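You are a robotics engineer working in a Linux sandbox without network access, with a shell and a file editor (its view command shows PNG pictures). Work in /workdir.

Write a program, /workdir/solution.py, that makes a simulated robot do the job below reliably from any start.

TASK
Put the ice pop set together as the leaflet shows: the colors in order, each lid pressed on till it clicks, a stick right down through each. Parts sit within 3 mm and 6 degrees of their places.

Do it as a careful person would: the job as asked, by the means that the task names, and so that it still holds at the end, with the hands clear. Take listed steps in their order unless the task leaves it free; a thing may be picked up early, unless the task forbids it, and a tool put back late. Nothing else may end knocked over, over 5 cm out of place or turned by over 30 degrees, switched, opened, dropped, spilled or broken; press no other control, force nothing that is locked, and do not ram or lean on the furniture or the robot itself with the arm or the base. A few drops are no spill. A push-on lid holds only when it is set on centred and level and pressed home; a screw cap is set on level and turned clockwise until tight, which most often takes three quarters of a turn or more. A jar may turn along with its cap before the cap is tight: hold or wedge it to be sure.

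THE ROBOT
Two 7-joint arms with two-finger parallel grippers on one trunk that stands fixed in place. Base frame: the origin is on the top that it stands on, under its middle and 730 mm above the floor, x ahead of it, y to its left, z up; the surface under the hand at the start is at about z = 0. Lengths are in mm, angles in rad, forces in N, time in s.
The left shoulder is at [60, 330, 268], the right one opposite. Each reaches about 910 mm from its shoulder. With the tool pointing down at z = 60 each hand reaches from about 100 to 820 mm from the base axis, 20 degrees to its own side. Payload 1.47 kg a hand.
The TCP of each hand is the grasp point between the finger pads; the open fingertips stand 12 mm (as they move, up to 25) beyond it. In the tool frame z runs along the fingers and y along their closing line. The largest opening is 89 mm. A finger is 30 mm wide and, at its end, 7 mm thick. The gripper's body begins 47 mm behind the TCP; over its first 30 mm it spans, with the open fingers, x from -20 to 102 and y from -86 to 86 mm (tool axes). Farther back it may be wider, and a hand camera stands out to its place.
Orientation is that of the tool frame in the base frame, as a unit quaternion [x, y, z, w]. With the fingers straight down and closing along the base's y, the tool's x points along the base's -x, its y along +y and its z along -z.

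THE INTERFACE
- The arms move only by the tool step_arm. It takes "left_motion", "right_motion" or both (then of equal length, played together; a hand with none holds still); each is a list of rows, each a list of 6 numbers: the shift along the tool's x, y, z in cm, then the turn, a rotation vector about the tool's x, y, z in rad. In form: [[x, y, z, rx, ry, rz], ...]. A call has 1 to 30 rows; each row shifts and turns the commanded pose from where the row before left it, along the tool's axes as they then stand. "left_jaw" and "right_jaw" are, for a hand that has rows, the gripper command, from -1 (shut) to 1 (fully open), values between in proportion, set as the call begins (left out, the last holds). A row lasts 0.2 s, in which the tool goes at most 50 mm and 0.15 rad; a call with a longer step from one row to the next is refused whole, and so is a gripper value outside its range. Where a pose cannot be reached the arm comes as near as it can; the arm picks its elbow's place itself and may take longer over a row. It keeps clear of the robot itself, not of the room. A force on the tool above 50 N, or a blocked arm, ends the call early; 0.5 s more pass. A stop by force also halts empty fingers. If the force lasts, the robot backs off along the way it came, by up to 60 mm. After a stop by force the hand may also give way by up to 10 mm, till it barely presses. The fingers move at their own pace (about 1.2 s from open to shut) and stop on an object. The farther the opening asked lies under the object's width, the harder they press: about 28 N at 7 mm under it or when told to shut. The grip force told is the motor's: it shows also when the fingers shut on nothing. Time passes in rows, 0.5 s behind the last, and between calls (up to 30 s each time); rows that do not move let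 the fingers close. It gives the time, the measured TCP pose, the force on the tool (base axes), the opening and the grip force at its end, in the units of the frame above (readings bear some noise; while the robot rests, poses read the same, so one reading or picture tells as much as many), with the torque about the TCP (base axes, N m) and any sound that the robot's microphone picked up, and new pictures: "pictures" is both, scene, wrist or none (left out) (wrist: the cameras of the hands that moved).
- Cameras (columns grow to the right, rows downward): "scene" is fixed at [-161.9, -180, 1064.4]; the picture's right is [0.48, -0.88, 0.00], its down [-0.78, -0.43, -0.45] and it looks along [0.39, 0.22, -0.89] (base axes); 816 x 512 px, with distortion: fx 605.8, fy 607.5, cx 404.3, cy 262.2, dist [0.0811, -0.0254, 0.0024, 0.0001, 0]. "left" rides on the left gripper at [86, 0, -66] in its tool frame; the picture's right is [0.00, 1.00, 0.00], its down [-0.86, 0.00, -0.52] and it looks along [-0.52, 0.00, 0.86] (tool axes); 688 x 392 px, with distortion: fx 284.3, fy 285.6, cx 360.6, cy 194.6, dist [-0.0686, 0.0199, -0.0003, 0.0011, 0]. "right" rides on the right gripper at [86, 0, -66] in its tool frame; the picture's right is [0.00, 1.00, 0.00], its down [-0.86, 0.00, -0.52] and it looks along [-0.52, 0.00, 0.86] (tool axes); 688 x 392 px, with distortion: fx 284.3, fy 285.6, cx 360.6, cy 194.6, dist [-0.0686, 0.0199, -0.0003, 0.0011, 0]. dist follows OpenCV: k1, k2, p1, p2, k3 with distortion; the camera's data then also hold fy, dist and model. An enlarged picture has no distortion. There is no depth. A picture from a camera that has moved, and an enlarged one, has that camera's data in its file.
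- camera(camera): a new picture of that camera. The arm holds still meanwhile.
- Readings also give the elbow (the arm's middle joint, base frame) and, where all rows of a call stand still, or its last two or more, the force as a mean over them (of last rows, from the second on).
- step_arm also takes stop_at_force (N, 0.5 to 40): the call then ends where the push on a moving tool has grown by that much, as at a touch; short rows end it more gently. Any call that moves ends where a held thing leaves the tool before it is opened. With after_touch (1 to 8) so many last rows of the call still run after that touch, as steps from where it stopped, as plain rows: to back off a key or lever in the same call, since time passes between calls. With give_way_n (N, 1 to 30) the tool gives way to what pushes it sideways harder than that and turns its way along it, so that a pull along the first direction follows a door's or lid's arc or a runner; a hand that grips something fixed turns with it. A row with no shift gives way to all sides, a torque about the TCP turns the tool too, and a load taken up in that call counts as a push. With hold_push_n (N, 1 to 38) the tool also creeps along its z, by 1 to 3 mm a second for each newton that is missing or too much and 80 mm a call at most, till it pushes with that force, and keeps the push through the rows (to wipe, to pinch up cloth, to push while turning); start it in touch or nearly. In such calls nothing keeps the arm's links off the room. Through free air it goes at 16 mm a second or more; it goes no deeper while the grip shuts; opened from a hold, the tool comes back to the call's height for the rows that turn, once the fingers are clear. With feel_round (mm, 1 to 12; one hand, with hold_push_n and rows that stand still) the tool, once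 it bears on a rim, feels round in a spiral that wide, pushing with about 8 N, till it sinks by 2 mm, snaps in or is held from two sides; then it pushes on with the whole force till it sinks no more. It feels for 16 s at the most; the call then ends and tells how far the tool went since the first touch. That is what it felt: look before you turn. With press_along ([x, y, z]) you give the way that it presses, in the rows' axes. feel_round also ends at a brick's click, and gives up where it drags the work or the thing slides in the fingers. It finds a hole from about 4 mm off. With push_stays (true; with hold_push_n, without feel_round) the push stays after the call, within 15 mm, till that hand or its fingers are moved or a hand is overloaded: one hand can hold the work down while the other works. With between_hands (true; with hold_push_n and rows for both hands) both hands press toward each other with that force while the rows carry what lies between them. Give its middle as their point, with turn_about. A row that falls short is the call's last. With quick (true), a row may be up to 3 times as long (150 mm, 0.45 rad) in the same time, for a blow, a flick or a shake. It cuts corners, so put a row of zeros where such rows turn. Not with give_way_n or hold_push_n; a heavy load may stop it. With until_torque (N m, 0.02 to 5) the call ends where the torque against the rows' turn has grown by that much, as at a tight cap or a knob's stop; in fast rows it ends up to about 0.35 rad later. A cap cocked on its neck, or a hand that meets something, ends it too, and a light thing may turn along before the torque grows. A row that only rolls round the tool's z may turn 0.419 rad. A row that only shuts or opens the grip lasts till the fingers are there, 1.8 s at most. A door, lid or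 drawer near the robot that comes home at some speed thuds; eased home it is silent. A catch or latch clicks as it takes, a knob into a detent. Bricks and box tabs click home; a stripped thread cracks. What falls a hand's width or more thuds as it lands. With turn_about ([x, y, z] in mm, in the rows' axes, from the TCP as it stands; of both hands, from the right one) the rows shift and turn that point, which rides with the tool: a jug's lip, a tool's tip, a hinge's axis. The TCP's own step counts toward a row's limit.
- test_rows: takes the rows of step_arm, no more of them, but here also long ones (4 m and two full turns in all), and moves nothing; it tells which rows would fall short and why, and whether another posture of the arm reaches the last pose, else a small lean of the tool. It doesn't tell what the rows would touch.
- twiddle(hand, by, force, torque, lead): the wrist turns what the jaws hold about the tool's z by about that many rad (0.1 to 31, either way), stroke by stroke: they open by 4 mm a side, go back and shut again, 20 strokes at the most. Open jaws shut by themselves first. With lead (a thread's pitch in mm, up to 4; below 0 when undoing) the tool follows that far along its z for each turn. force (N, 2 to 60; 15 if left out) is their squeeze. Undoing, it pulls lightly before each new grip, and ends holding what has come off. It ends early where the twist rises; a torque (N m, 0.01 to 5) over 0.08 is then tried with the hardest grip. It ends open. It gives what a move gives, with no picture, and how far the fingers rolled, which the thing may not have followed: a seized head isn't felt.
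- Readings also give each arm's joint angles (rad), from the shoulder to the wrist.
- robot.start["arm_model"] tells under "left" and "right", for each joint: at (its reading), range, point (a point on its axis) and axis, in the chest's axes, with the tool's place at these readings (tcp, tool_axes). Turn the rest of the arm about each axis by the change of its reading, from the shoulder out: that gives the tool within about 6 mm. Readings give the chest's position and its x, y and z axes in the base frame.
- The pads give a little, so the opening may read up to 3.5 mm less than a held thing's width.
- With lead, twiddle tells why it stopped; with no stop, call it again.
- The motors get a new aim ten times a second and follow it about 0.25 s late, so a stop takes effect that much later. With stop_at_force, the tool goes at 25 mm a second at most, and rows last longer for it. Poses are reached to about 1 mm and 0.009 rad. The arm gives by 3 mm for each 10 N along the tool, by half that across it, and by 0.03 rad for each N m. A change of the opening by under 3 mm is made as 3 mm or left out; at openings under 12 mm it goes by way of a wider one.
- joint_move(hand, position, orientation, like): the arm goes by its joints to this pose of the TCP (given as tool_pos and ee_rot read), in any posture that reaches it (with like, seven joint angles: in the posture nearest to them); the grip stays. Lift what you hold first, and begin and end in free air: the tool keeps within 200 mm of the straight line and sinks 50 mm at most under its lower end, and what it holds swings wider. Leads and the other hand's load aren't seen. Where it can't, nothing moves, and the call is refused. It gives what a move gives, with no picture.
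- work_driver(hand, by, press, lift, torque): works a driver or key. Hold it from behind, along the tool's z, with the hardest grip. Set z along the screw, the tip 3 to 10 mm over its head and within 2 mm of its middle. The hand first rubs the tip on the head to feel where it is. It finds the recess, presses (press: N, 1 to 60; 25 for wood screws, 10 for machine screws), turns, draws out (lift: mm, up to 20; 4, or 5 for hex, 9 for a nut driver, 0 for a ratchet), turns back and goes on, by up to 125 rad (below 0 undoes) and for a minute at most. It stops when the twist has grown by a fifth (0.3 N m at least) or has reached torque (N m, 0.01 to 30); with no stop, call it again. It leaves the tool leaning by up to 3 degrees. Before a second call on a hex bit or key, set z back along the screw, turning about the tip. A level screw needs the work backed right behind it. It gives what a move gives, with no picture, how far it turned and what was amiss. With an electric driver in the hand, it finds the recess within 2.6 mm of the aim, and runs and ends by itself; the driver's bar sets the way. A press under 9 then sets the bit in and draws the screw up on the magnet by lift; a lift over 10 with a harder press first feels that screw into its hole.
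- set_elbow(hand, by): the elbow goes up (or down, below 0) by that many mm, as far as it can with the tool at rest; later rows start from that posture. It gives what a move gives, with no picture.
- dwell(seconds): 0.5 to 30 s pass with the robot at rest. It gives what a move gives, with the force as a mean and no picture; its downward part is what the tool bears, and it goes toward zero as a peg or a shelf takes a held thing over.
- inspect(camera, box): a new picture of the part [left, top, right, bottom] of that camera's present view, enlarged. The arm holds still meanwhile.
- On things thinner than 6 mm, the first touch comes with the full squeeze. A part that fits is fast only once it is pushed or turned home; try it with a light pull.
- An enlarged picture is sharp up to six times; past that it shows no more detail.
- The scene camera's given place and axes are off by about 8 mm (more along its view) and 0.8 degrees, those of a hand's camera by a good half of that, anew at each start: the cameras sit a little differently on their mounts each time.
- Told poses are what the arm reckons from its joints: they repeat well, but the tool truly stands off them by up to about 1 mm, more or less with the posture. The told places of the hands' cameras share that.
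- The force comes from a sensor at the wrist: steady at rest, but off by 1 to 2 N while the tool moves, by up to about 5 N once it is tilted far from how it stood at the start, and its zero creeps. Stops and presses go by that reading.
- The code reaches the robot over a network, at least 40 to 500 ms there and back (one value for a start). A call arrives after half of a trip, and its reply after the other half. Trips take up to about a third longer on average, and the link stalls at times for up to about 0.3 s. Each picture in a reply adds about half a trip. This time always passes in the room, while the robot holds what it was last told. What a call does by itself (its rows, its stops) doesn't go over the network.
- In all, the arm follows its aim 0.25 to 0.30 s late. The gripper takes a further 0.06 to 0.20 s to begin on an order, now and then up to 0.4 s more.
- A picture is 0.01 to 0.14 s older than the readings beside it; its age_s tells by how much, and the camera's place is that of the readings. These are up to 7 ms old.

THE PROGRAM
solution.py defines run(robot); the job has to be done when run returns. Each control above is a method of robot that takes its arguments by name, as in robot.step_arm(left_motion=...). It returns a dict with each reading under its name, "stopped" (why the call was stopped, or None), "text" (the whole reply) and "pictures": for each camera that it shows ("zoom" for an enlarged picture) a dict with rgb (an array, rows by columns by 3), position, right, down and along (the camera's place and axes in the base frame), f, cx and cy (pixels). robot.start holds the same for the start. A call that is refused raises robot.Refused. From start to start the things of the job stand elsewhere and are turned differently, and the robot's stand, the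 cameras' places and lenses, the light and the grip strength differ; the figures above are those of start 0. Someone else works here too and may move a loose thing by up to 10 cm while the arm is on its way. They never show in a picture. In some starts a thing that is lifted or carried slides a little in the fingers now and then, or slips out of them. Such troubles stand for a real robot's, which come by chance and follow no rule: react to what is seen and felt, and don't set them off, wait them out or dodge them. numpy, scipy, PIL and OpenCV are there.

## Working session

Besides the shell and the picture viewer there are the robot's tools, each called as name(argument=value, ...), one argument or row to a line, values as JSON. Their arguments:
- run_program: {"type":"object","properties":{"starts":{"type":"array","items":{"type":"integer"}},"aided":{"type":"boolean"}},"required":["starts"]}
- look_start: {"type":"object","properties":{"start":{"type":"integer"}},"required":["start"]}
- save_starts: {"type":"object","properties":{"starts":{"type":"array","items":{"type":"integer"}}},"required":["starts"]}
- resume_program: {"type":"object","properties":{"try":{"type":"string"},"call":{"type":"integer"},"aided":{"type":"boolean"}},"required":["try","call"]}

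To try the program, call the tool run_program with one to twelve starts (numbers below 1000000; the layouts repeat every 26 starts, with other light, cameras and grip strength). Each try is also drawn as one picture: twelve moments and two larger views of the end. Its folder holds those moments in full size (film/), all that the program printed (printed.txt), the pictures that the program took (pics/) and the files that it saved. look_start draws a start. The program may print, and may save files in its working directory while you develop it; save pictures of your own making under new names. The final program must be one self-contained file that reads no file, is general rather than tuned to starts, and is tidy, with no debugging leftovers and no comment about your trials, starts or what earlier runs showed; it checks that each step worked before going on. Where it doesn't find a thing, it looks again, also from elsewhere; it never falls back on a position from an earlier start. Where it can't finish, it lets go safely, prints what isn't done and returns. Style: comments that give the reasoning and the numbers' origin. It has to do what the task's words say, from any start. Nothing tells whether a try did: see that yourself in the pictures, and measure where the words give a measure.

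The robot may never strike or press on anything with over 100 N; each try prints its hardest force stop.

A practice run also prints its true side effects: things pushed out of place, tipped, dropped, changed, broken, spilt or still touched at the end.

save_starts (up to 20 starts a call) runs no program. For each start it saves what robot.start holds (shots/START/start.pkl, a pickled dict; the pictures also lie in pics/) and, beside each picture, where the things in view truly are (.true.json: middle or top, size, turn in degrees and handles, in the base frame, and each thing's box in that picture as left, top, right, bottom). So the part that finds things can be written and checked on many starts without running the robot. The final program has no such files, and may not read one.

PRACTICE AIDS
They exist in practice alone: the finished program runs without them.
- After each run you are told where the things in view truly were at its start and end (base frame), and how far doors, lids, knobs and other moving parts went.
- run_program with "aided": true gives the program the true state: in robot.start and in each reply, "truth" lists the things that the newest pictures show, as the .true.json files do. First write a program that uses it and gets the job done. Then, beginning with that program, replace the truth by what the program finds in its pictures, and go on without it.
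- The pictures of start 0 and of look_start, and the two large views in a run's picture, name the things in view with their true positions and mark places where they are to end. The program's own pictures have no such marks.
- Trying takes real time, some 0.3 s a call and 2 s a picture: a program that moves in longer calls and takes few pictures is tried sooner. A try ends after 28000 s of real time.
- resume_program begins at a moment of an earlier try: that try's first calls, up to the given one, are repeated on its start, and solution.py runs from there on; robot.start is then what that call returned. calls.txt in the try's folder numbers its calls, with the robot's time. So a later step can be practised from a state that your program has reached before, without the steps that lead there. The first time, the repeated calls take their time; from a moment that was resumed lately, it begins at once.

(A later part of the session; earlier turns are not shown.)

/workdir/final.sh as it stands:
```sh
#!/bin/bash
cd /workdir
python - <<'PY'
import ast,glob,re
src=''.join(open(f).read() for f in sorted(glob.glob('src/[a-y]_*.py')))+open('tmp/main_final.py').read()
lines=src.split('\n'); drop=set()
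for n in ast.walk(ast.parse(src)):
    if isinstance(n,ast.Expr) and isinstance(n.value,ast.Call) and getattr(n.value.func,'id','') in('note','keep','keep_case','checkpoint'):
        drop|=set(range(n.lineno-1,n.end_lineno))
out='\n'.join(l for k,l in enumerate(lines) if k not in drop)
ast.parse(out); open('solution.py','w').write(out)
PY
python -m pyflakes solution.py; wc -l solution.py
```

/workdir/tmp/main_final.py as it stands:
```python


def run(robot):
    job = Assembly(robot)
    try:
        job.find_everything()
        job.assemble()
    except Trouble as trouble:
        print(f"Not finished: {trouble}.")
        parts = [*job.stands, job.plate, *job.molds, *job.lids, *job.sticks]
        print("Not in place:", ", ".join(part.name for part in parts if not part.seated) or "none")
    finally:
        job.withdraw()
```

View /workdir/runs/073_start160/film.png

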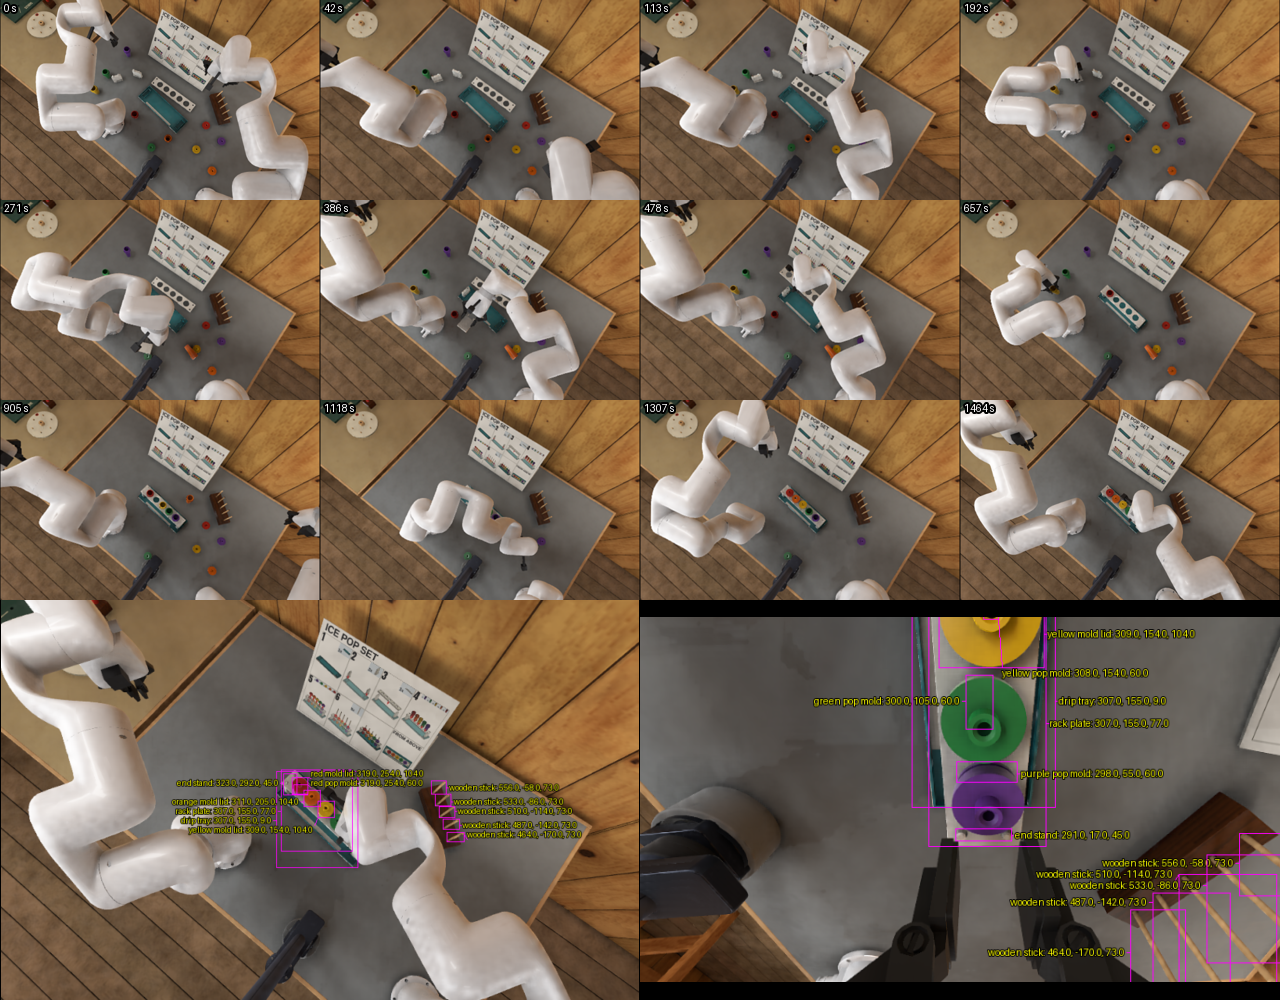

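```bash
cd /workdir; cp -r src tmp/src_073; ./final.sh; awk 'length>110' solution.py | head; grep -n -i -E "note\(|keep\(|keep_case|checkpoint|pickle|open\(|truth|trial[s]? |start [0-9]|DEV|TODO|print\(" solution.py; sed -n 1,60p solution.py; cp solution.py tmp/final_c.py; cat tmp/chk.py
```

```text
2532 solution.py
625:        """By how much the paint rises inward, at rows of trial pixels for the points."""
655:    """How far a thing may be from its pose: standard deviations along and round the axes of a
692:        trials = random.normal(0, narrowing, (900, 6)) * (np.arange(900) > 0)[:, None]
891:            trials = [about @ screw(sign * change) @ inverse(about) @ pose
893:            trials = [shifted(trial, max(-shape.bottom(trial), 0) * UP) for trial in trials]
894:            better, moved = max(((self.overlap(trial), trial) for trial in trials), key=lambda pair: pair[0])
2064:        for handicap, spread, *motion in trials if view else ():
2084:        # The narrow trial is for faint edges next to strong ones, which draw the wide one away.
2085:        trials = [(more, (4, 4, 0.3, lean, lean, turn)),
2102:        trials = [(0, (0.8, 0.5, drop, 0.4, swing, turn)), (0.1, (3, 0.5, drop, 0.4, 4 * swing, turn)),
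2105:            trials += [(0.05, (1, 0.5, 3, 0.4, 3, turn), frame(-slide * UP, pitch=angle))
2436:            print(f"Recovering: {trouble}.")
2528:        print(f"Not finished: {trouble}.")
2530:        print("Not in place:", ", ".join(part.name for part in parts if not part.seated) or "none")
"""Puts the ice pop set together: stands, rack plate, molds, lids, sticks, as on the leaflet.

Everything is found by fitting models of the parts to the hand cameras' pictures. The two arms
disagree by a millimetre or more, so the hand that carries a part also measures its seat.
Lengths are in mm, angles in degrees (joint angles in rad), poses are 4 x 4 matrices.
"""
import collections
import contextlib
import copy
import functools
import itertools

import cv2
import numpy as np
from scipy import ndimage
from scipy.sparse.csgraph import dijkstra
from scipy.spatial.transform import Rotation

HANDS = ("left", "right")
UP = np.array([0.0, 0.0, 1.0])


class Trouble(Exception):
    """A step did not work; the message says which."""


class Blocked(Trouble):
    """An arm did not get where it was sent."""


class Refusal(Blocked):
    """The robot would not take a call; nothing has moved."""


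class Misfit(Trouble):
    """A part, still in the hand, did not go home."""


class Missing(Trouble):
    """A thing is not where it was last seen."""

    def __init__(self, thing, how="is not where it was"):
        super().__init__(f"the {thing.name} {how}")
        self.thing = thing


class Dropped(Missing):
    """A part has left the hand."""


# ---------------------------------------------------------------------------------------------
# Frames
# ---------------------------------------------------------------------------------------------

def frame(at=(0, 0, 0), yaw=0.0, pitch=0.0, roll=0.0):
    pose = np.eye(4)
    pose[:3, :3] = Rotation.from_euler("ZYX", [yaw, pitch, roll], degrees=True).as_matrix()
    pose[:3, 3] = at
    return pose

import numpy as np
# tray x y yaw | stands | plate | molds red..purple | sticks (any order)
D={133:"307 -135 -46|403 -234 211 -36|307 -135|236 -63 272 -99 308 -135 341 -173 376 -207|375 -208 340 -173 307 -135 272 -99 237 -64",
134:"307 155 -97|323 291 291 17|307 154|319 254 313 205 306 155 302 104 296 54|296 54 301 104 306 155 313 204 319 254",
135:"304 -42 -92|299 -179 309 96|305 -41|308 58 306 9 304 -41 303 -92 300 -141|301 -141 303 -92 304 -41 306 8 309 58",
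136:"243 -139 -50|155 -32 331 -245|242 -138|178 -62 211 -101 241 -139 273 -176 306 -214|177 -62 210 -101 240 -138 272 -176 306 -214",
137:"310 -21 -89|308 118 312 -159|311 -20|309 80 310 29 310 -20 311 -69 312 -121|311 -121 311 -69 310 -20 310 29 309 79",
138:"318 -136 -90|318 -275 318 1|318 -137|318 -37 318 -86 317 -136 319 -186 318 -237|319 -238 319 -185 316 -136 317 -86 318 -37",
139:"311 60 -90|312 199 311 -77|312 62|312 161 311 111 312 61 312 11 311 -38|311 -39 312 10 312 61 311 111 312 160",
140:"356 -145 -91|354 -283 357 -7|356 -146|357 -45 357 -96 356 -146 354 -195 354 -245|354 -245 354 -195 356 -146 356 -97 357 -45",
141:"239 -46 99|261 -182 218 90|240 -45|255 -144 246 -95 240 -46 231 3 223 53|223 52 232 3 240 -46 247 -95 255 -145",
142:"358 -146 -49|268 -42 449 -251|359 -147|292 -72 325 -108 357 -147 391 -185 423 -222|292 -72 325 -108 357 -147 391 -185 423 -223"}
for k,s in D.items():
    t,st,pl,mo,sk=[np.array(x.split(),float) for x in s.split('|')]; u=np.array([np.cos(np.radians(t[2])),np.sin(np.radians(t[2]))])
    def off(v,xs):
        v=v.reshape(-1,2)-t[:2]; return np.linalg.norm(v[:,None]-np.outer(xs,u),axis=2).min(1)
    X=np.arange(-100,101,50); m=np.linalg.norm(mo.reshape(-1,2)-t[:2]-np.outer(X,u),axis=1)
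    print(k,'stands %.1f plate %.1f molds %.1f sticks'%(off(st,[-138,138]).max(),off(pl,[0]).max(),m.max()),off(sk,X).round(1))
python3.13: No module named pyflakes
```

run_program(
  starts=[163,164,165,166,167,168,169,170,171,172],
)

```text
start 163: the program ran to its end; ended at 1408 s after 829 calls; force stops 0; side effects: none; picture: runs/074_start163/film.png
truly, at the start (base frame, mm): drip tray middle [309.0, -21.0, 9.0], turned -89.0 degrees; end stand middle [544.0, 290.0, 41.0], turned -174.0 degrees; end stand middle [268.0, 192.0, 41.0], turned -111.0 degrees; rack plate middle [431.0, -92.0, 5.0], turned -80.0 degrees; red pop mold middle [354.0, 229.0, 40.0], turned 15.0 degrees; wooden stick middle [431.0, -307.0, 73.0], turned -107.0 degrees; orange pop mold middle [185.0, 39.0, 40.0], turned -98.0 degrees; wooden stick middle [420.0, -341.0, 73.0], turned -107.0 degrees; yellow pop mold middle [83.0, 79.0, 40.0], turned -26.0 degrees; wooden stick middle [410.0, -376.0, 73.0], turned -107.0 degrees; green pop mold middle [413.0, 136.0, 40.0], turned -170.0 degrees; wooden stick middle [399.0, -410.0, 73.0], turned -107.0 degrees; purple pop mold middle [191.0, 225.0, 40.0], turned -60.0 degrees; wooden stick middle [388.0, -444.0, 73.0], turned -107.0 degrees; red mold lid middle [294.0, -285.0, 12.0], turned -94.0 degrees; orange mold lid middle [185.0, -521.0, 12.0], turned 165.0 degrees
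truly, at the end (base frame, mm): drip tray middle [310.0, -22.0, 9.0], turned -90.0 degrees; end stand middle [309.0, 116.0, 45.0], turned 90.0 degrees; end stand middle [311.0, -160.0, 45.0], turned -90.0 degrees; rack plate middle [310.0, -22.0, 77.0], turned -89.0 degrees; red pop mold middle [310.0, 78.0, 60.0], turned -15.0 degrees; wooden stick middle [310.0, -122.0, 92.0], turned -59.0 degrees; orange pop mold middle [310.0, 28.0, 60.0], turned -81.0 degrees; wooden stick middle [311.0, -73.0, 92.0], turned -74.0 degrees; yellow pop mold middle [309.0, -22.0, 60.0], turned -29.0 degrees; wooden stick middle [309.0, -22.0, 92.0], turned -73.0 degrees; green pop mold middle [310.0, -72.0, 60.0], turned -169.0 degrees; wooden stick middle [310.0, 27.0, 92.0], turned -74.0 degrees; purple pop mold middle [310.0, -122.0, 60.0], turned 43.0 degrees; wooden stick middle [310.0, 78.0, 92.0], turned -74.0 degrees; red mold lid middle [310.0, 78.0, 103.0], turned -110.0 degrees; orange mold lid middle [310.0, 28.0, 103.0], turned -38.0 degrees

start 164: the program ran to its end; ended at 1728 s after 1028 calls; force stops 0; side effects: none; picture: runs/074_start164/film.png
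truly, at the start (base frame, mm): drip tray middle [318.0, -136.0, 9.0], turned -90.0 degrees; end stand middle [204.0, -154.0, 41.0], turned 1.0 degrees; end stand middle [172.0, 142.0, 41.0], turned -57.0 degrees; rack plate middle [421.0, -168.0, 5.0], turned -89.0 degrees; red pop mold middle [339.0, 191.0, 40.0], turned 159.0 degrees; wooden stick middle [505.0, -376.0, 73.0], turned -115.0 degrees; orange pop mold middle [432.0, 216.0, 40.0], turned -44.0 degrees; wooden stick middle [490.0, -409.0, 73.0], turned -115.0 degrees; yellow pop mold middle [96.0, 198.0, 40.0], turned -39.0 degrees; wooden stick middle [475.0, -441.0, 73.0], turned -115.0 degrees; green pop mold middle [507.0, 213.0, 40.0], turned 12.0 degrees; wooden stick middle [460.0, -474.0, 73.0], turned -115.0 degrees; purple pop mold middle [131.0, 43.0, 40.0], turned -137.0 degrees; wooden stick middle [445.0, -507.0, 73.0], turned -115.0 degrees; red mold lid middle [336.0, -353.0, 12.0], turned -82.0 degrees; orange mold lid middle [146.0, -450.0, 12.0], turned 81.0 degrees
truly, at the end (base frame, mm): drip tray middle [318.0, -136.0, 9.0], turned -90.0 degrees; end stand middle [318.0, -274.0, 45.0], turned 90.0 degrees; end stand middle [317.0, 2.0, 45.0], turned -90.0 degrees; rack plate middle [317.0, -137.0, 77.0], turned -90.0 degrees; red pop mold middle [316.0, -36.0, 60.0], turned 131.0 degrees; wooden stick middle [317.0, -237.0, 92.0], turned -89.0 degrees; orange pop mold middle [317.0, -87.0, 60.0], turned -45.0 degrees; wooden stick middle [317.0, -184.0, 91.0], turned -76.0 degrees; yellow pop mold middle [317.0, -137.0, 60.0], turned -53.0 degrees; wooden stick middle [317.0, -137.0, 92.0], turned -61.0 degrees; green pop mold middle [317.0, -185.0, 60.0], turned -46.0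 degrees; wooden stick middle [317.0, -87.0, 92.0], turned -74.0 degrees; purple pop mold middle [317.0, -236.0, 60.0], turned 30.0 degrees; wooden stick middle [316.0, -35.0, 92.0], turned -60.0 degrees; red mold lid middle [316.0, -36.0, 103.0], turned 56.0 degrees; orange mold lid middle [317.0, -87.0, 103.0], turned -114.0 degrees
Recovering: the rack plate slipped out of the hand.
Recovering: the purple mold slipped out of the hand.
Recovering: the orange lid slipped out of the hand.
Recovering: the orange lid slipped out of the hand.
Recovering: the yellow lid slipped out of the hand.

start 165: the program ran to its end; ended at 1283 s after 771 calls; force stops 0; side effects: none; picture: runs/074_start165/film.png
truly, at the start (base frame, mm): drip tray middle [310.0, 60.0, 9.0], turned -90.0 degrees; end stand middle [322.0, 286.0, 41.0], turned 121.0 degrees; rack plate middle [466.0, 76.0, 5.0], turned -83.0 degrees; red pop mold middle [216.0, 483.0, 40.0], turned 17.0 degrees; wooden stick middle [475.0, -174.0, 73.0], turned -117.0 degrees; orange pop mold middle [346.0, 535.0, 40.0], turned -66.0 degrees; wooden stick middle [459.0, -206.0, 73.0], turned -117.0 degrees; yellow pop mold middle [231.0, 347.0, 40.0], turned 59.0 degrees; wooden stick middle [442.0, -238.0, 73.0], turned -117.0 degrees; green pop mold middle [427.0, 327.0, 40.0], turned -165.0 degrees; wooden stick middle [426.0, -270.0, 73.0], turned -117.0 degrees; purple pop mold middle [513.0, 346.0, 40.0], turned 76.0 degrees; wooden stick middle [409.0, -302.0, 73.0], turned -117.0 degrees; red mold lid middle [308.0, -193.0, 12.0], turned -92.0 degrees; orange mold lid middle [199.0, -201.0, 12.0], turned -53.0 degrees; yellow mold lid middle [84.0, -204.0, 12.0], turned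 30.0 degrees
truly, at the end (base frame, mm): drip tray middle [310.0, 60.0, 9.0], turned -90.0 degrees; end stand middle [310.0, 199.0, 45.0], turned 90.0 degrees; end stand middle [310.0, -77.0, 45.0], turned -90.0 degrees; rack plate middle [311.0, 61.0, 77.0], turned -90.0 degrees; red pop mold middle [310.0, 160.0, 60.0], turned -71.0 degrees; wooden stick middle [310.0, -39.0, 92.0], turned -90.0 degrees; orange pop mold middle [310.0, 110.0, 60.0], turned 174.0 degrees; wooden stick middle [311.0, 12.0, 91.0], turned -118.0 degrees; yellow pop mold middle [310.0, 61.0, 60.0], turned 165.0 degrees; wooden stick middle [310.0, 62.0, 92.0], turned -120.0 degrees; green pop mold middle [310.0, 11.0, 60.0], turned 105.0 degrees; wooden stick middle [309.0, 110.0, 92.0], turned -120.0 degrees; purple pop mold middle [310.0, -39.0, 60.0], turned 16.0 degrees; wooden stick middle [310.0, 159.0, 92.0], turned -120.0 degrees; red mold lid middle [310.0, 160.0, 103.0], turned -73.0 degrees; orange mold lid middle [310.0, 110.0, 103.0], turned 54.0 degrees

start 166: the program ran to its end; ended at 1285 s after 808 calls; force stops 0; side effects: none; picture: runs/074_start166/film.png
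truly, at the start (base frame, mm): drip tray middle [356.0, -145.0, 9.0], turned -91.0 degrees; end stand middle [467.0, -72.0, 41.0], turned 34.0 degrees; end stand middle [120.0, 97.0, 41.0], turned -126.0 degrees; rack plate middle [112.0, -112.0, 5.0], turned -93.0 degrees; red pop mold middle [463.0, 17.0, 40.0], turned -172.0 degrees; wooden stick middle [417.0, -399.0, 73.0], turned -81.0 degrees; orange pop mold middle [451.0, 98.0, 40.0], turned 75.0 degrees; wooden stick middle [422.0, -434.0, 73.0], turned -81.0 degrees; yellow pop mold middle [201.0, 159.0, 40.0], turned 136.0 degrees; wooden stick middle [428.0, -470.0, 73.0], turned -81.0 degrees; green pop mold middle [492.0, 238.0, 40.0], turned -139.0 degrees; wooden stick middle [433.0, -506.0, 73.0], turned -81.0 degrees; purple pop mold middle [328.0, 185.0, 40.0], turned 156.0 degrees; wooden stick middle [439.0, -541.0, 73.0], turned -81.0 degrees; red mold lid middle [294.0, -384.0, 12.0], turned -92.0 degrees; orange mold lid middle [181.0, -540.0, 12.0], turned -89.0 degrees
truly, at the end (base frame, mm): drip tray middle [356.0, -145.0, 9.0], turned -91.0 degrees; end stand middle [354.0, -283.0, 45.0], turned 89.0 degrees; end stand middle [357.0, -7.0, 45.0], turned 89.0 degrees; rack plate middle [355.0, -144.0, 77.0], turned 89.0 degrees; red pop mold middle [356.0, -43.0, 60.0], turned 173.0 degrees; wooden stick middle [355.0, -245.0, 92.0], turned -61.0 degrees; orange pop mold middle [355.0, -94.0, 60.0], turned 53.0 degrees; wooden stick middle [355.0, -195.0, 92.0], turned -61.0 degrees; yellow pop mold middle [355.0, -145.0, 60.0], turned 151.0 degrees; wooden stick middle [355.0, -146.0, 92.0], turned -60.0 degrees; green pop mold middle [355.0, -195.0, 60.0], turned 145.0 degrees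; wooden stick middle [355.0, -94.0, 92.0], turned -77.0 degrees; purple pop mold middle [355.0, -244.0, 60.0], turned 125.0 degrees; wooden stick middle [356.0, -44.0, 92.0], turned -61.0 degrees; red mold lid middle [356.0, -43.0, 103.0], turned 25.0 degrees; orange mold lid middle [355.0, -94.0, 103.0], turned 13.0 degrees

start 167: the program ran to its end; ended at 1758 s after 968 calls; force stops 0; side effects: none; picture: runs/074_start167/film.png
truly, at the start (base frame, mm): drip tray middle [238.0, -47.0, 9.0], turned 99.0 degrees; end stand middle [407.0, 264.0, 41.0], turned -60.0 degrees; end stand middle [72.0, 244.0, 41.0], turned 60.0 degrees; rack plate middle [453.0, 35.0, 5.0], turned 90.0 degrees; red pop mold middle [248.0, 224.0, 40.0], turned -77.0 degrees; wooden stick middle [423.0, -306.0, 73.0], turned -97.0 degrees; orange pop mold middle [310.0, 325.0, 40.0], turned -53.0 degrees; wooden stick middle [419.0, -342.0, 73.0], turned -97.0 degrees; yellow pop mold middle [86.0, 92.0, 40.0], turned 169.0 degrees; wooden stick middle [414.0, -377.0, 73.0], turned -97.0 degrees; green pop mold middle [178.0, 354.0, 40.0], turned 112.0 degrees; wooden stick middle [410.0, -413.0, 73.0], turned -97.0 degrees; purple pop mold middle [333.0, 189.0, 40.0], turned 17.0 degrees; wooden stick middle [405.0, -449.0, 73.0], turned -97.0 degrees; red mold lid middle [427.0, -243.0, 12.0], turned -89.0 degrees; orange mold lid middle [329.0, -503.0, 12.0], turned -2.0 degrees
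truly, at the end (base frame, mm): drip tray middle [239.0, -47.0, 9.0], turned 99.0 degrees; end stand middle [261.0, -183.0, 45.0], turned -81.0 degrees; end stand middle [217.0, 89.0, 45.0], turned 99.0 degrees; rack plate middle [240.0, -46.0, 77.0], turned 99.0 degrees; red pop mold middle [255.0, -146.0, 60.0], turned -74.0 degrees; wooden stick middle [224.0, 52.0, 92.0], turned -38.0 degrees; orange pop mold middle [246.0, -95.0, 60.0], turned -136.0 degrees; wooden stick middle [232.0, 2.0, 92.0], turned -65.0 degrees; yellow pop mold middle [240.0, -47.0, 60.0], turned -167.0 degrees; wooden stick middle [240.0, -47.0, 92.0], turned -65.0 degrees; green pop mold middle [232.0, 3.0, 60.0], turned 46.0 degrees; wooden stick middle [247.0, -95.0, 92.0], turned -81.0 degrees; purple pop mold middle [224.0, 52.0, 60.0], turned -47.0 degrees; wooden stick middle [254.0, -146.0, 91.0], turned -88.0 degrees; red mold lid middle [255.0, -146.0, 103.0], turned -104.0 degrees; orange mold lid middle [246.0, -95.0, 103.0], turned 124.0 degrees
Recovering: the red mold is not where it was.

start 168: the program ran to its end; ended at 1203 s after 831 calls; force stops 0; side effects: none; picture: runs/074_start168/film.png
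truly, at the start (base frame, mm): drip tray middle [358.0, -146.0, 9.0], turned -49.0 degrees; end stand middle [158.0, 12.0, 41.0], turned 33.0 degrees; end stand middle [522.0, -48.0, 41.0], turned -154.0 degrees; rack plate middle [473.0, -100.0, 5.0], turned -42.0 degrees; red pop mold middle [139.0, -216.0, 40.0], turned -38.0 degrees; wooden stick middle [666.0, -200.0, 73.0], turned -31.0 degrees; orange pop mold middle [280.0, -306.0, 40.0], turned 68.0 degrees; wooden stick middle [697.0, -219.0, 73.0], turned -31.0 degrees; yellow pop mold middle [210.0, 145.0, 40.0], turned -104.0 degrees; wooden stick middle [728.0, -237.0, 73.0], turned -31.0 degrees; green pop mold middle [108.0, 127.0, 40.0], turned -9.0 degrees; wooden stick middle [759.0, -255.0, 73.0], turned -31.0 degrees; purple pop mold middle [22.0, -129.0, 40.0], turned 40.0 degrees; wooden stick middle [790.0, -274.0, 73.0], turned -31.0 degrees; red mold lid middle [521.0, -334.0, 12.0], turned -56.0 degrees; orange mold lid middle [483.0, -589.0, 12.0], turned 127.0 degrees
truly, at the end (base frame, mm): drip tray middle [358.0, -146.0, 9.0], turned -49.0 degrees; end stand middle [267.0, -43.0, 45.0], turned -49.0 degrees; end stand middle [449.0, -251.0, 45.0], turned -49.0 degrees; rack plate middle [358.0, -147.0, 77.0], turned -49.0 degrees; red pop mold middle [291.0, -71.0, 60.0], turned -59.0 degrees; wooden stick middle [424.0, -222.0, 92.0], turned -32.0 degrees; orange pop mold middle [325.0, -108.0, 60.0], turned 91.0 degrees; wooden stick middle [390.0, -184.0, 92.0], turned -49.0 degrees; yellow pop mold middle [357.0, -147.0, 60.0], turned 126.0 degrees; wooden stick middle [357.0, -147.0, 92.0], turned -37.0 degrees; green pop mold middle [390.0, -184.0, 60.0], turned -58.0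 degrees; wooden stick middle [324.0, -109.0, 92.0], turned -19.0 degrees; purple pop mold middle [424.0, -221.0, 60.0], turned 153.0 degrees; wooden stick middle [292.0, -71.0, 92.0], turned 132.0 degrees; red mold lid middle [291.0, -71.0, 103.0], turned 71.0 degrees; orange mold lid middle [325.0, -108.0, 103.0], turned -149.0 degrees

start 169: the program ran to its end; ended at 2546 s after 1272 calls; force stops 0; side effects: none; picture: runs/074_start169/film.png
truly, at the start (base frame, mm): drip tray middle [200.0, -12.0, 9.0], turned -67.0 degrees; end stand middle [373.0, 216.0, 41.0], turned 168.0 degrees; end stand middle [289.0, 358.0, 41.0], turned -101.0 degrees; rack plate middle [393.0, -39.0, 5.0], turned -80.0 degrees; red pop mold middle [454.0, 282.0, 40.0], turned 3.0 degrees; wooden stick middle [413.0, -238.0, 73.0], turned -83.0 degrees; orange pop mold middle [25.0, 93.0, 40.0], turned 169.0 degrees; wooden stick middle [417.0, -274.0, 73.0], turned -83.0 degrees; yellow pop mold middle [319.0, 443.0, 40.0], turned 115.0 degrees; wooden stick middle [421.0, -310.0, 73.0], turned -83.0 degrees; green pop mold middle [155.0, 398.0, 40.0], turned 141.0 degrees; wooden stick middle [425.0, -345.0, 73.0], turned -83.0 degrees; purple pop mold middle [246.0, 197.0, 40.0], turned 74.0 degrees; wooden stick middle [429.0, -381.0, 73.0], turned -83.0 degrees; red mold lid middle [328.0, -257.0, 12.0], turned -120.0 degrees; green mold lid middle [131.0, -241.0, 12.0], turned 145.0 degrees
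truly, at the end (base frame, mm): drip tray middle [200.0, -12.0, 9.0], turned -67.0 degrees; end stand middle [255.0, -139.0, 45.0], turned -67.0 degrees; end stand middle [146.0, 115.0, 45.0], turned -67.0 degrees; rack plate middle [200.0, -12.0, 77.0], turned -67.0 degrees; red pop mold middle [160.0, 80.0, 60.0], turned -61.0 degrees; wooden stick middle [239.0, -105.0, 92.0], turned -37.0 degrees; orange pop mold middle [181.0, 35.0, 60.0], turned -141.0 degrees; wooden stick middle [218.0, -58.0, 92.0], turned -127.0 degrees; yellow pop mold middle [199.0, -12.0, 60.0], turned -12.0 degrees; wooden stick middle [199.0, -12.0, 92.0], turned 70.0 degrees; green pop mold middle [218.0, -58.0, 60.0], turned 27.0 degrees; wooden stick middle [181.0, 34.0, 92.0], turned 36.0 degrees; purple pop mold middle [239.0, -104.0, 60.0], turned 114.0 degrees; wooden stick middle [159.0, 80.0, 92.0], turned -16.0 degrees; red mold lid middle [160.0, 80.0, 103.0], turned -44.0 degrees; orange mold lid middle [181.0, 35.0, 103.0], turned -17.0 degrees
Recovering: the stick slipped out of the hand.

start 170: the program ran to its end; ended at 1454 s after 832 calls; force stops 0; side effects: none; picture: runs/074_start170/film.png
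truly, at the start (base frame, mm): drip tray middle [303.0, 174.0, 9.0], turned 97.0 degrees; end stand middle [316.0, 400.0, 41.0], turned -141.0 degrees; end stand middle [97.0, 444.0, 41.0], turned 177.0 degrees; rack plate middle [445.0, 130.0, 5.0], turned -96.0 degrees; red pop mold middle [240.0, 544.0, 40.0], turned 123.0 degrees; wooden stick middle [449.0, -71.0, 73.0], turned -99.0 degrees; orange pop mold middle [97.0, 563.0, 40.0], turned 152.0 degrees; wooden stick middle [443.0, -106.0, 73.0], turned -99.0 degrees; yellow pop mold middle [511.0, 418.0, 40.0], turned 121.0 degrees; wooden stick middle [437.0, -142.0, 73.0], turned -99.0 degrees; green pop mold middle [395.0, 586.0, 40.0], turned -123.0 degrees; wooden stick middle [432.0, -177.0, 73.0], turned -99.0 degrees; purple pop mold middle [433.0, 508.0, 40.0], turned -136.0 degrees; wooden stick middle [426.0, -213.0, 73.0], turned -99.0 degrees; red mold lid middle [342.0, -118.0, 12.0], turned -93.0 degrees; yellow mold lid middle [219.0, -214.0, 12.0], turned 119.0 degrees
truly, at the end (base frame, mm): drip tray middle [304.0, 174.0, 9.0], turned 96.0 degrees; end stand middle [319.0, 36.0, 45.0], turned 96.0 degrees; end stand middle [288.0, 311.0, 45.0], turned 96.0 degrees; rack plate middle [304.0, 173.0, 77.0], turned -84.0 degrees; red pop mold middle [315.0, 74.0, 60.0], turned 22.0 degrees; wooden stick middle [292.0, 274.0, 92.0], turned -68.0 degrees; orange pop mold middle [308.0, 124.0, 60.0], turned 23.0 degrees; wooden stick middle [298.0, 223.0, 92.0], turned -100.0 degrees; yellow pop mold middle [304.0, 174.0, 60.0], turned 32.0 degrees; wooden stick middle [303.0, 175.0, 92.0], turned -99.0 degrees; green pop mold middle [299.0, 223.0, 60.0], turned 171.0 degrees; wooden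 stick middle [308.0, 123.0, 92.0], turned -96.0 degrees; purple pop mold middle [293.0, 274.0, 60.0], turned 171.0 degrees; wooden stick middle [315.0, 73.0, 92.0], turned -100.0 degrees; red mold lid middle [315.0, 74.0, 103.0], turned -63.0 degrees; orange mold lid middle [308.0, 124.0, 103.0], turned -106.0 degrees
Recovering: the left hand cannot get down to the stand.

start 171: the program ran to its end; ended at 1563 s after 978 calls; force stops 0; side effects: none; picture: runs/074_start171/film.png
truly, at the start (base frame, mm): drip tray middle [293.0, 56.0, 9.0], turned -84.0 degrees; end stand middle [165.0, 3.0, 41.0], turned -164.0 degrees; end stand middle [500.0, 355.0, 41.0], turned 26.0 degrees; rack plate middle [434.0, 108.0, 5.0], turned 86.0 degrees; red pop mold middle [161.0, 226.0, 40.0], turned -175.0 degrees; wooden stick middle [466.0, -106.0, 73.0], turned -106.0 degrees; orange pop mold middle [91.0, 456.0, 40.0], turned -168.0 degrees; wooden stick middle [456.0, -141.0, 73.0], turned -106.0 degrees; yellow pop mold middle [369.0, 339.0, 40.0], turned 84.0 degrees; wooden stick middle [446.0, -175.0, 73.0], turned -106.0 degrees; green pop mold middle [296.0, 271.0, 40.0], turned 89.0 degrees; wooden stick middle [436.0, -210.0, 73.0], turned -106.0 degrees; purple pop mold middle [385.0, 469.0, 40.0], turned 156.0 degrees; wooden stick middle [426.0, -244.0, 73.0], turned -106.0 degrees; red mold lid middle [305.0, -221.0, 12.0], turned -68.0 degrees; orange mold lid middle [141.0, -423.0, 12.0], turned 154.0 degrees
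truly, at the end (base frame, mm): drip tray middle [293.0, 56.0, 9.0], turned -84.0 degrees; end stand middle [306.0, -81.0, 45.0], turned -84.0 degrees; end stand middle [280.0, 194.0, 45.0], turned -84.0 degrees; rack plate middle [293.0, 57.0, 77.0], turned 96.0 degrees; red pop mold middle [283.0, 155.0, 60.0], turned -164.0 degrees; wooden stick middle [304.0, -43.0, 92.0], turned -114.0 degrees; orange pop mold middle [288.0, 106.0, 60.0], turned -141.0 degrees; wooden stick middle [298.0, 5.0, 92.0], turned -114.0 degrees; yellow pop mold middle [294.0, 56.0, 60.0], turned 107.0 degrees; wooden stick middle [294.0, 56.0, 92.0], turned -114.0 degrees; green pop mold middle [298.0, 6.0, 60.0], turned 109.0 degrees; wooden stick middle [287.0, 105.0, 92.0], turned -113.0 degrees; purple pop mold middle [304.0, -43.0, 60.0], turned 53.0 degrees; wooden stick middle [283.0, 154.0, 92.0], turned -86.0 degrees; red mold lid middle [283.0, 155.0, 103.0], turned -67.0 degrees; orange mold lid middle [288.0, 106.0, 103.0], turned -138.0 degrees
Recovering: the red mold slipped out of the hand.
Recovering: the orange mold is not where it was.

start 172: the program ran to its end; ended at 1320 s after 875 calls; force stops 0; side effects: none; picture: runs/074_start172/film.png
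truly, at the start (base frame, mm): drip tray middle [297.0, 119.0, 9.0], turned -101.0 degrees; end stand middle [346.0, 355.0, 41.0], turned -44.0 degrees; end stand middle [553.0, 415.0, 41.0], turned -17.0 degrees; rack plate middle [420.0, 160.0, 5.0], turned -90.0 degrees; red pop mold middle [244.0, 465.0, 40.0], turned 102.0 degrees; wooden stick middle [381.0, -95.0, 73.0], turned -91.0 degrees; orange pop mold middle [169.0, 242.0, 40.0], turned -170.0 degrees; wooden stick middle [380.0, -131.0, 73.0], turned -91.0 degrees; yellow pop mold middle [176.0, 585.0, 40.0], turned -122.0 degrees; wooden stick middle [380.0, -167.0, 73.0], turned -91.0 degrees; green pop mold middle [494.0, 142.0, 40.0], turned -99.0 degrees; wooden stick middle [380.0, -203.0, 73.0], turned -91.0 degrees; purple pop mold middle [433.0, 417.0, 40.0], turned -27.0 degrees; wooden stick middle [379.0, -239.0, 73.0], turned -91.0 degrees; red mold lid middle [281.0, -98.0, 12.0], turned -111.0 degrees; green mold lid middle [129.0, 44.0, 12.0], turned -102.0 degrees
truly, at the end (base frame, mm): drip tray middle [298.0, 119.0, 9.0], turned -101.0 degrees; end stand middle [272.0, -17.0, 45.0], turned -101.0 degrees; end stand middle [324.0, 254.0, 45.0], turned -101.0 degrees; rack plate middle [298.0, 119.0, 77.0], turned 79.0 degrees; red pop mold middle [315.0, 216.0, 60.0], turned 64.0 degrees; wooden stick middle [279.0, 20.0, 92.0], turned -87.0 degrees; orange pop mold middle [307.0, 169.0, 60.0], turned 132.0 degrees; wooden stick middle [289.0, 69.0, 92.0], turned -40.0 degrees; yellow pop mold middle [297.0, 118.0, 60.0], turned 106.0 degrees; wooden stick middle [297.0, 118.0, 92.0], turned -42.0 degrees; green pop mold middle [288.0, 70.0, 60.0], turned -110.0 degrees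; wooden stick middle [306.0, 169.0, 92.0], turned -28.0 degrees; purple pop mold middle [279.0, 20.0, 60.0], turned -83.0 degrees; wooden stick middle [315.0, 216.0, 92.0], turned -115.0 degrees; red mold lid middle [315.0, 216.0, 103.0], turned -77.0 degrees; orange mold lid middle [307.0, 169.0, 103.0], turned -170.0 degrees
```

```bash
cd /workdir; cmp solution.py tmp/final_c.py && echo same; cat > tmp/chk2.py <<'E'
import numpy as np
# tray x y yaw | stands | plate | molds red..purple | sticks (any order)
D={163:"310 -22 -90|309 116 311 -160|310 -22|310 78 310 28 309 -22 310 -72 310 -122|310 -122 311 -73 309 -22 310 27 310 78",
164:"318 -136 -90|318 -274 317 2|317 -137|316 -36 317 -87 317 -137 317 -185 317 -236|317 -237 317 -184 317 -137 317 -87 316 -35",
165:"310 60 -90|310 199 310 -77|311 61|310 160 310 110 310 61 310 11 310 -39|310 -39 311 12 310 62 309 110 310 159",
166:"356 -145 -91|354 -283 357 -7|355 -144|356 -43 355 -94 355 -145 355 -195 355 -244|355 -245 355 -195 355 -146 355 -94 356 -44",
167:"239 -47 99|261 -183 217 89|240 -46|255 -146 246 -95 240 -47 232 3 224 52|224 52 232 2 240 -47 247 -95 254 -146",
168:"358 -146 -49|267 -43 449 -251|358 -147|291 -71 325 -108 357 -147 390 -184 424 -221|424 -222 390 -184 357 -147 324 -109 292 -71",
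169:"200 -12 -67|255 -139 146 115|200 -12|160 80 181 35 199 -12 218 -58 239 -104|239 -105 218 -58 199 -12 181 34 159 80",
170:"304 174 96|319 36 288 311|304 173|315 74 308 124 304 174 299 223 293 274|292 274 298 223 303 175 308 123 315 73",
171:"293 56 -84|306 -81 280 194|293 57|283 155 288 106 294 56 298 6 304 -43|304 -43 298 5 294 56 287 105 283 154",
172:"298 119 -101|272 -17 324 254|298 119|315 216 307 169 297 118 288 70 279 20|279 20 289 69 297 118 306 169 315 216"}
for k,s in D.items():
    t,st,pl,mo,sk=[np.array(x.split(),float) for x in s.split('|')]
    a,b=st.reshape(2,2); v=(a-b)/np.linalg.norm(a-b); u0=np.array([np.cos(np.radians(t[2])),np.sin(np.radians(t[2]))]); v*=np.sign(v@u0)
    for tag,u in(('told yaw',u0),('stands line',v)):
        def off(v,xs):
            v=v.reshape(-1,2)-t[:2]; return np.linalg.norm(v[:,None]-np.outer(xs,u),axis=2).min(1)
        X=np.arange(-100,101,50); m=np.linalg.norm(mo.reshape(-1,2)-t[:2]-np.outer(X,u),axis=1)
        print(k,tag,'stands %.1f plate %.1f molds %.1f sticks'%(off(st,[-138,138]).max(),off(pl,[0]).max(),m.max()),off(sk,X).round(1))
E
python tmp/chk2.py; for k in $(seq 163 172); do echo $k $(wc -l < runs/074_start$k/printed.txt) $(grep -c -i "not " runs/074_start$k/printed.txt) $(grep -c snap runs/074_start$k/calls.txt); done; ls runs/074_start163 runs/074_start163/film
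python - <<'E'
from PIL import Image
for name,ks in (('a',range(163,168)),('b',range(168,173))):
    o=Image.new('RGB',(1280,400*5))
    for i,k in enumerate(ks): o.paste(Image.open(f'/workdir/runs/074_start{k}/film.png').crop((0,600,1280,1000)),(0,400*i))
    o.save(f'/workdir/tmp/end_{name}.png')
E
```

```text
same
163 told yaw stands 1.0 plate 0.0 molds 1.0 sticks [0.  1.4 1.  1.  0. ]
163 stands line stands 0.0 plate 0.0 molds 1.0 sticks [0.7 1.2 1.  1.1 0.7]
164 told yaw stands 1.0 plate 1.4 molds 2.0 sticks [1.4 2.2 1.4 1.4 2.2]
164 stands line stands 0.5 plate 1.4 molds 1.6 sticks [1.7 2.3 1.4 1.3 1.9]
165 told yaw stands 1.0 plate 1.4 molds 1.0 sticks [1.  2.2 2.  1.  1. ]
165 stands line stands 1.0 plate 1.4 molds 1.0 sticks [1.  2.2 2.  1.  1. ]
166 told yaw stands 1.4 plate 1.4 molds 2.7 sticks [0.7 0.1 1.4 2.1 2. ]
166 stands line stands 0.5 plate 1.4 molds 2.3 sticks [0.1 0.5 1.4 1.8 1.5]
167 told yaw stands 0.5 plate 1.4 molds 1.6 sticks [0.7 0.9 1.  1.4 0.7]
167 stands line stands 0.2 plate 1.4 molds 1.7 sticks [1.  1.  1.  1.4 1. ]
168 told yaw stands 1.2 plate 1.0 molds 1.5 sticks [0.7 0.8 1.4 1.4 0.6]
168 stands line stands 1.2 plate 1.0 molds 1.4 sticks [0.8 1.  1.4 1.2 0.3]
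169 told yaw stands 1.1 plate 0.0 molds 1.5 sticks [1.  1.5 1.  0.5 1.9]
169 stands line stands 0.6 plate 0.0 molds 1.7 sticks [1.2 1.7 1.  0.7 1.6]
170 told yaw stands 1.6 plate 1.0 molds 1.3 sticks [1.6 1.1 1.4 1.8 1.6]
170 stands line stands 1.0 plate 1.0 molds 1.6 sticks [1.  0.8 1.4 2.1 1.6]
171 told yaw stands 1.6 plate 1.0 molds 1.0 sticks [0.7 1.3 1.  1.1 1.5]
171 stands line stands 0.6 plate 1.0 molds 1.7 sticks [1.7 1.3 1.  1.5 1.7]
172 told yaw stands 0.6 plate 0.0 molds 2.4 sticks [0.8 1.1 1.4 1.8 2.4]
172 stands line stands 0.5 plate 0.0 molds 2.2 sticks [0.8 1.  1.4 1.7 2.2]
163 0 0 0
164 5 0 0
165 0 0 0
166 0 0 0
167 1 1 0
168 0 0 0
169 1 0 0
170 1 1 0
171 2 1 0
172 0 0 0
runs/074_start163:
calls.txt
film
film.png
pics
printed.txt
solution.py

runs/074_start163/film:
00_0s.png
01_35s.png
02_101s.png
03_149s.png
04_244s.png
05_338s.png
06_467s.png
07_645s.png
08_887s.png
09_1039s.png
10_1218s.png
11_1408s.png
```

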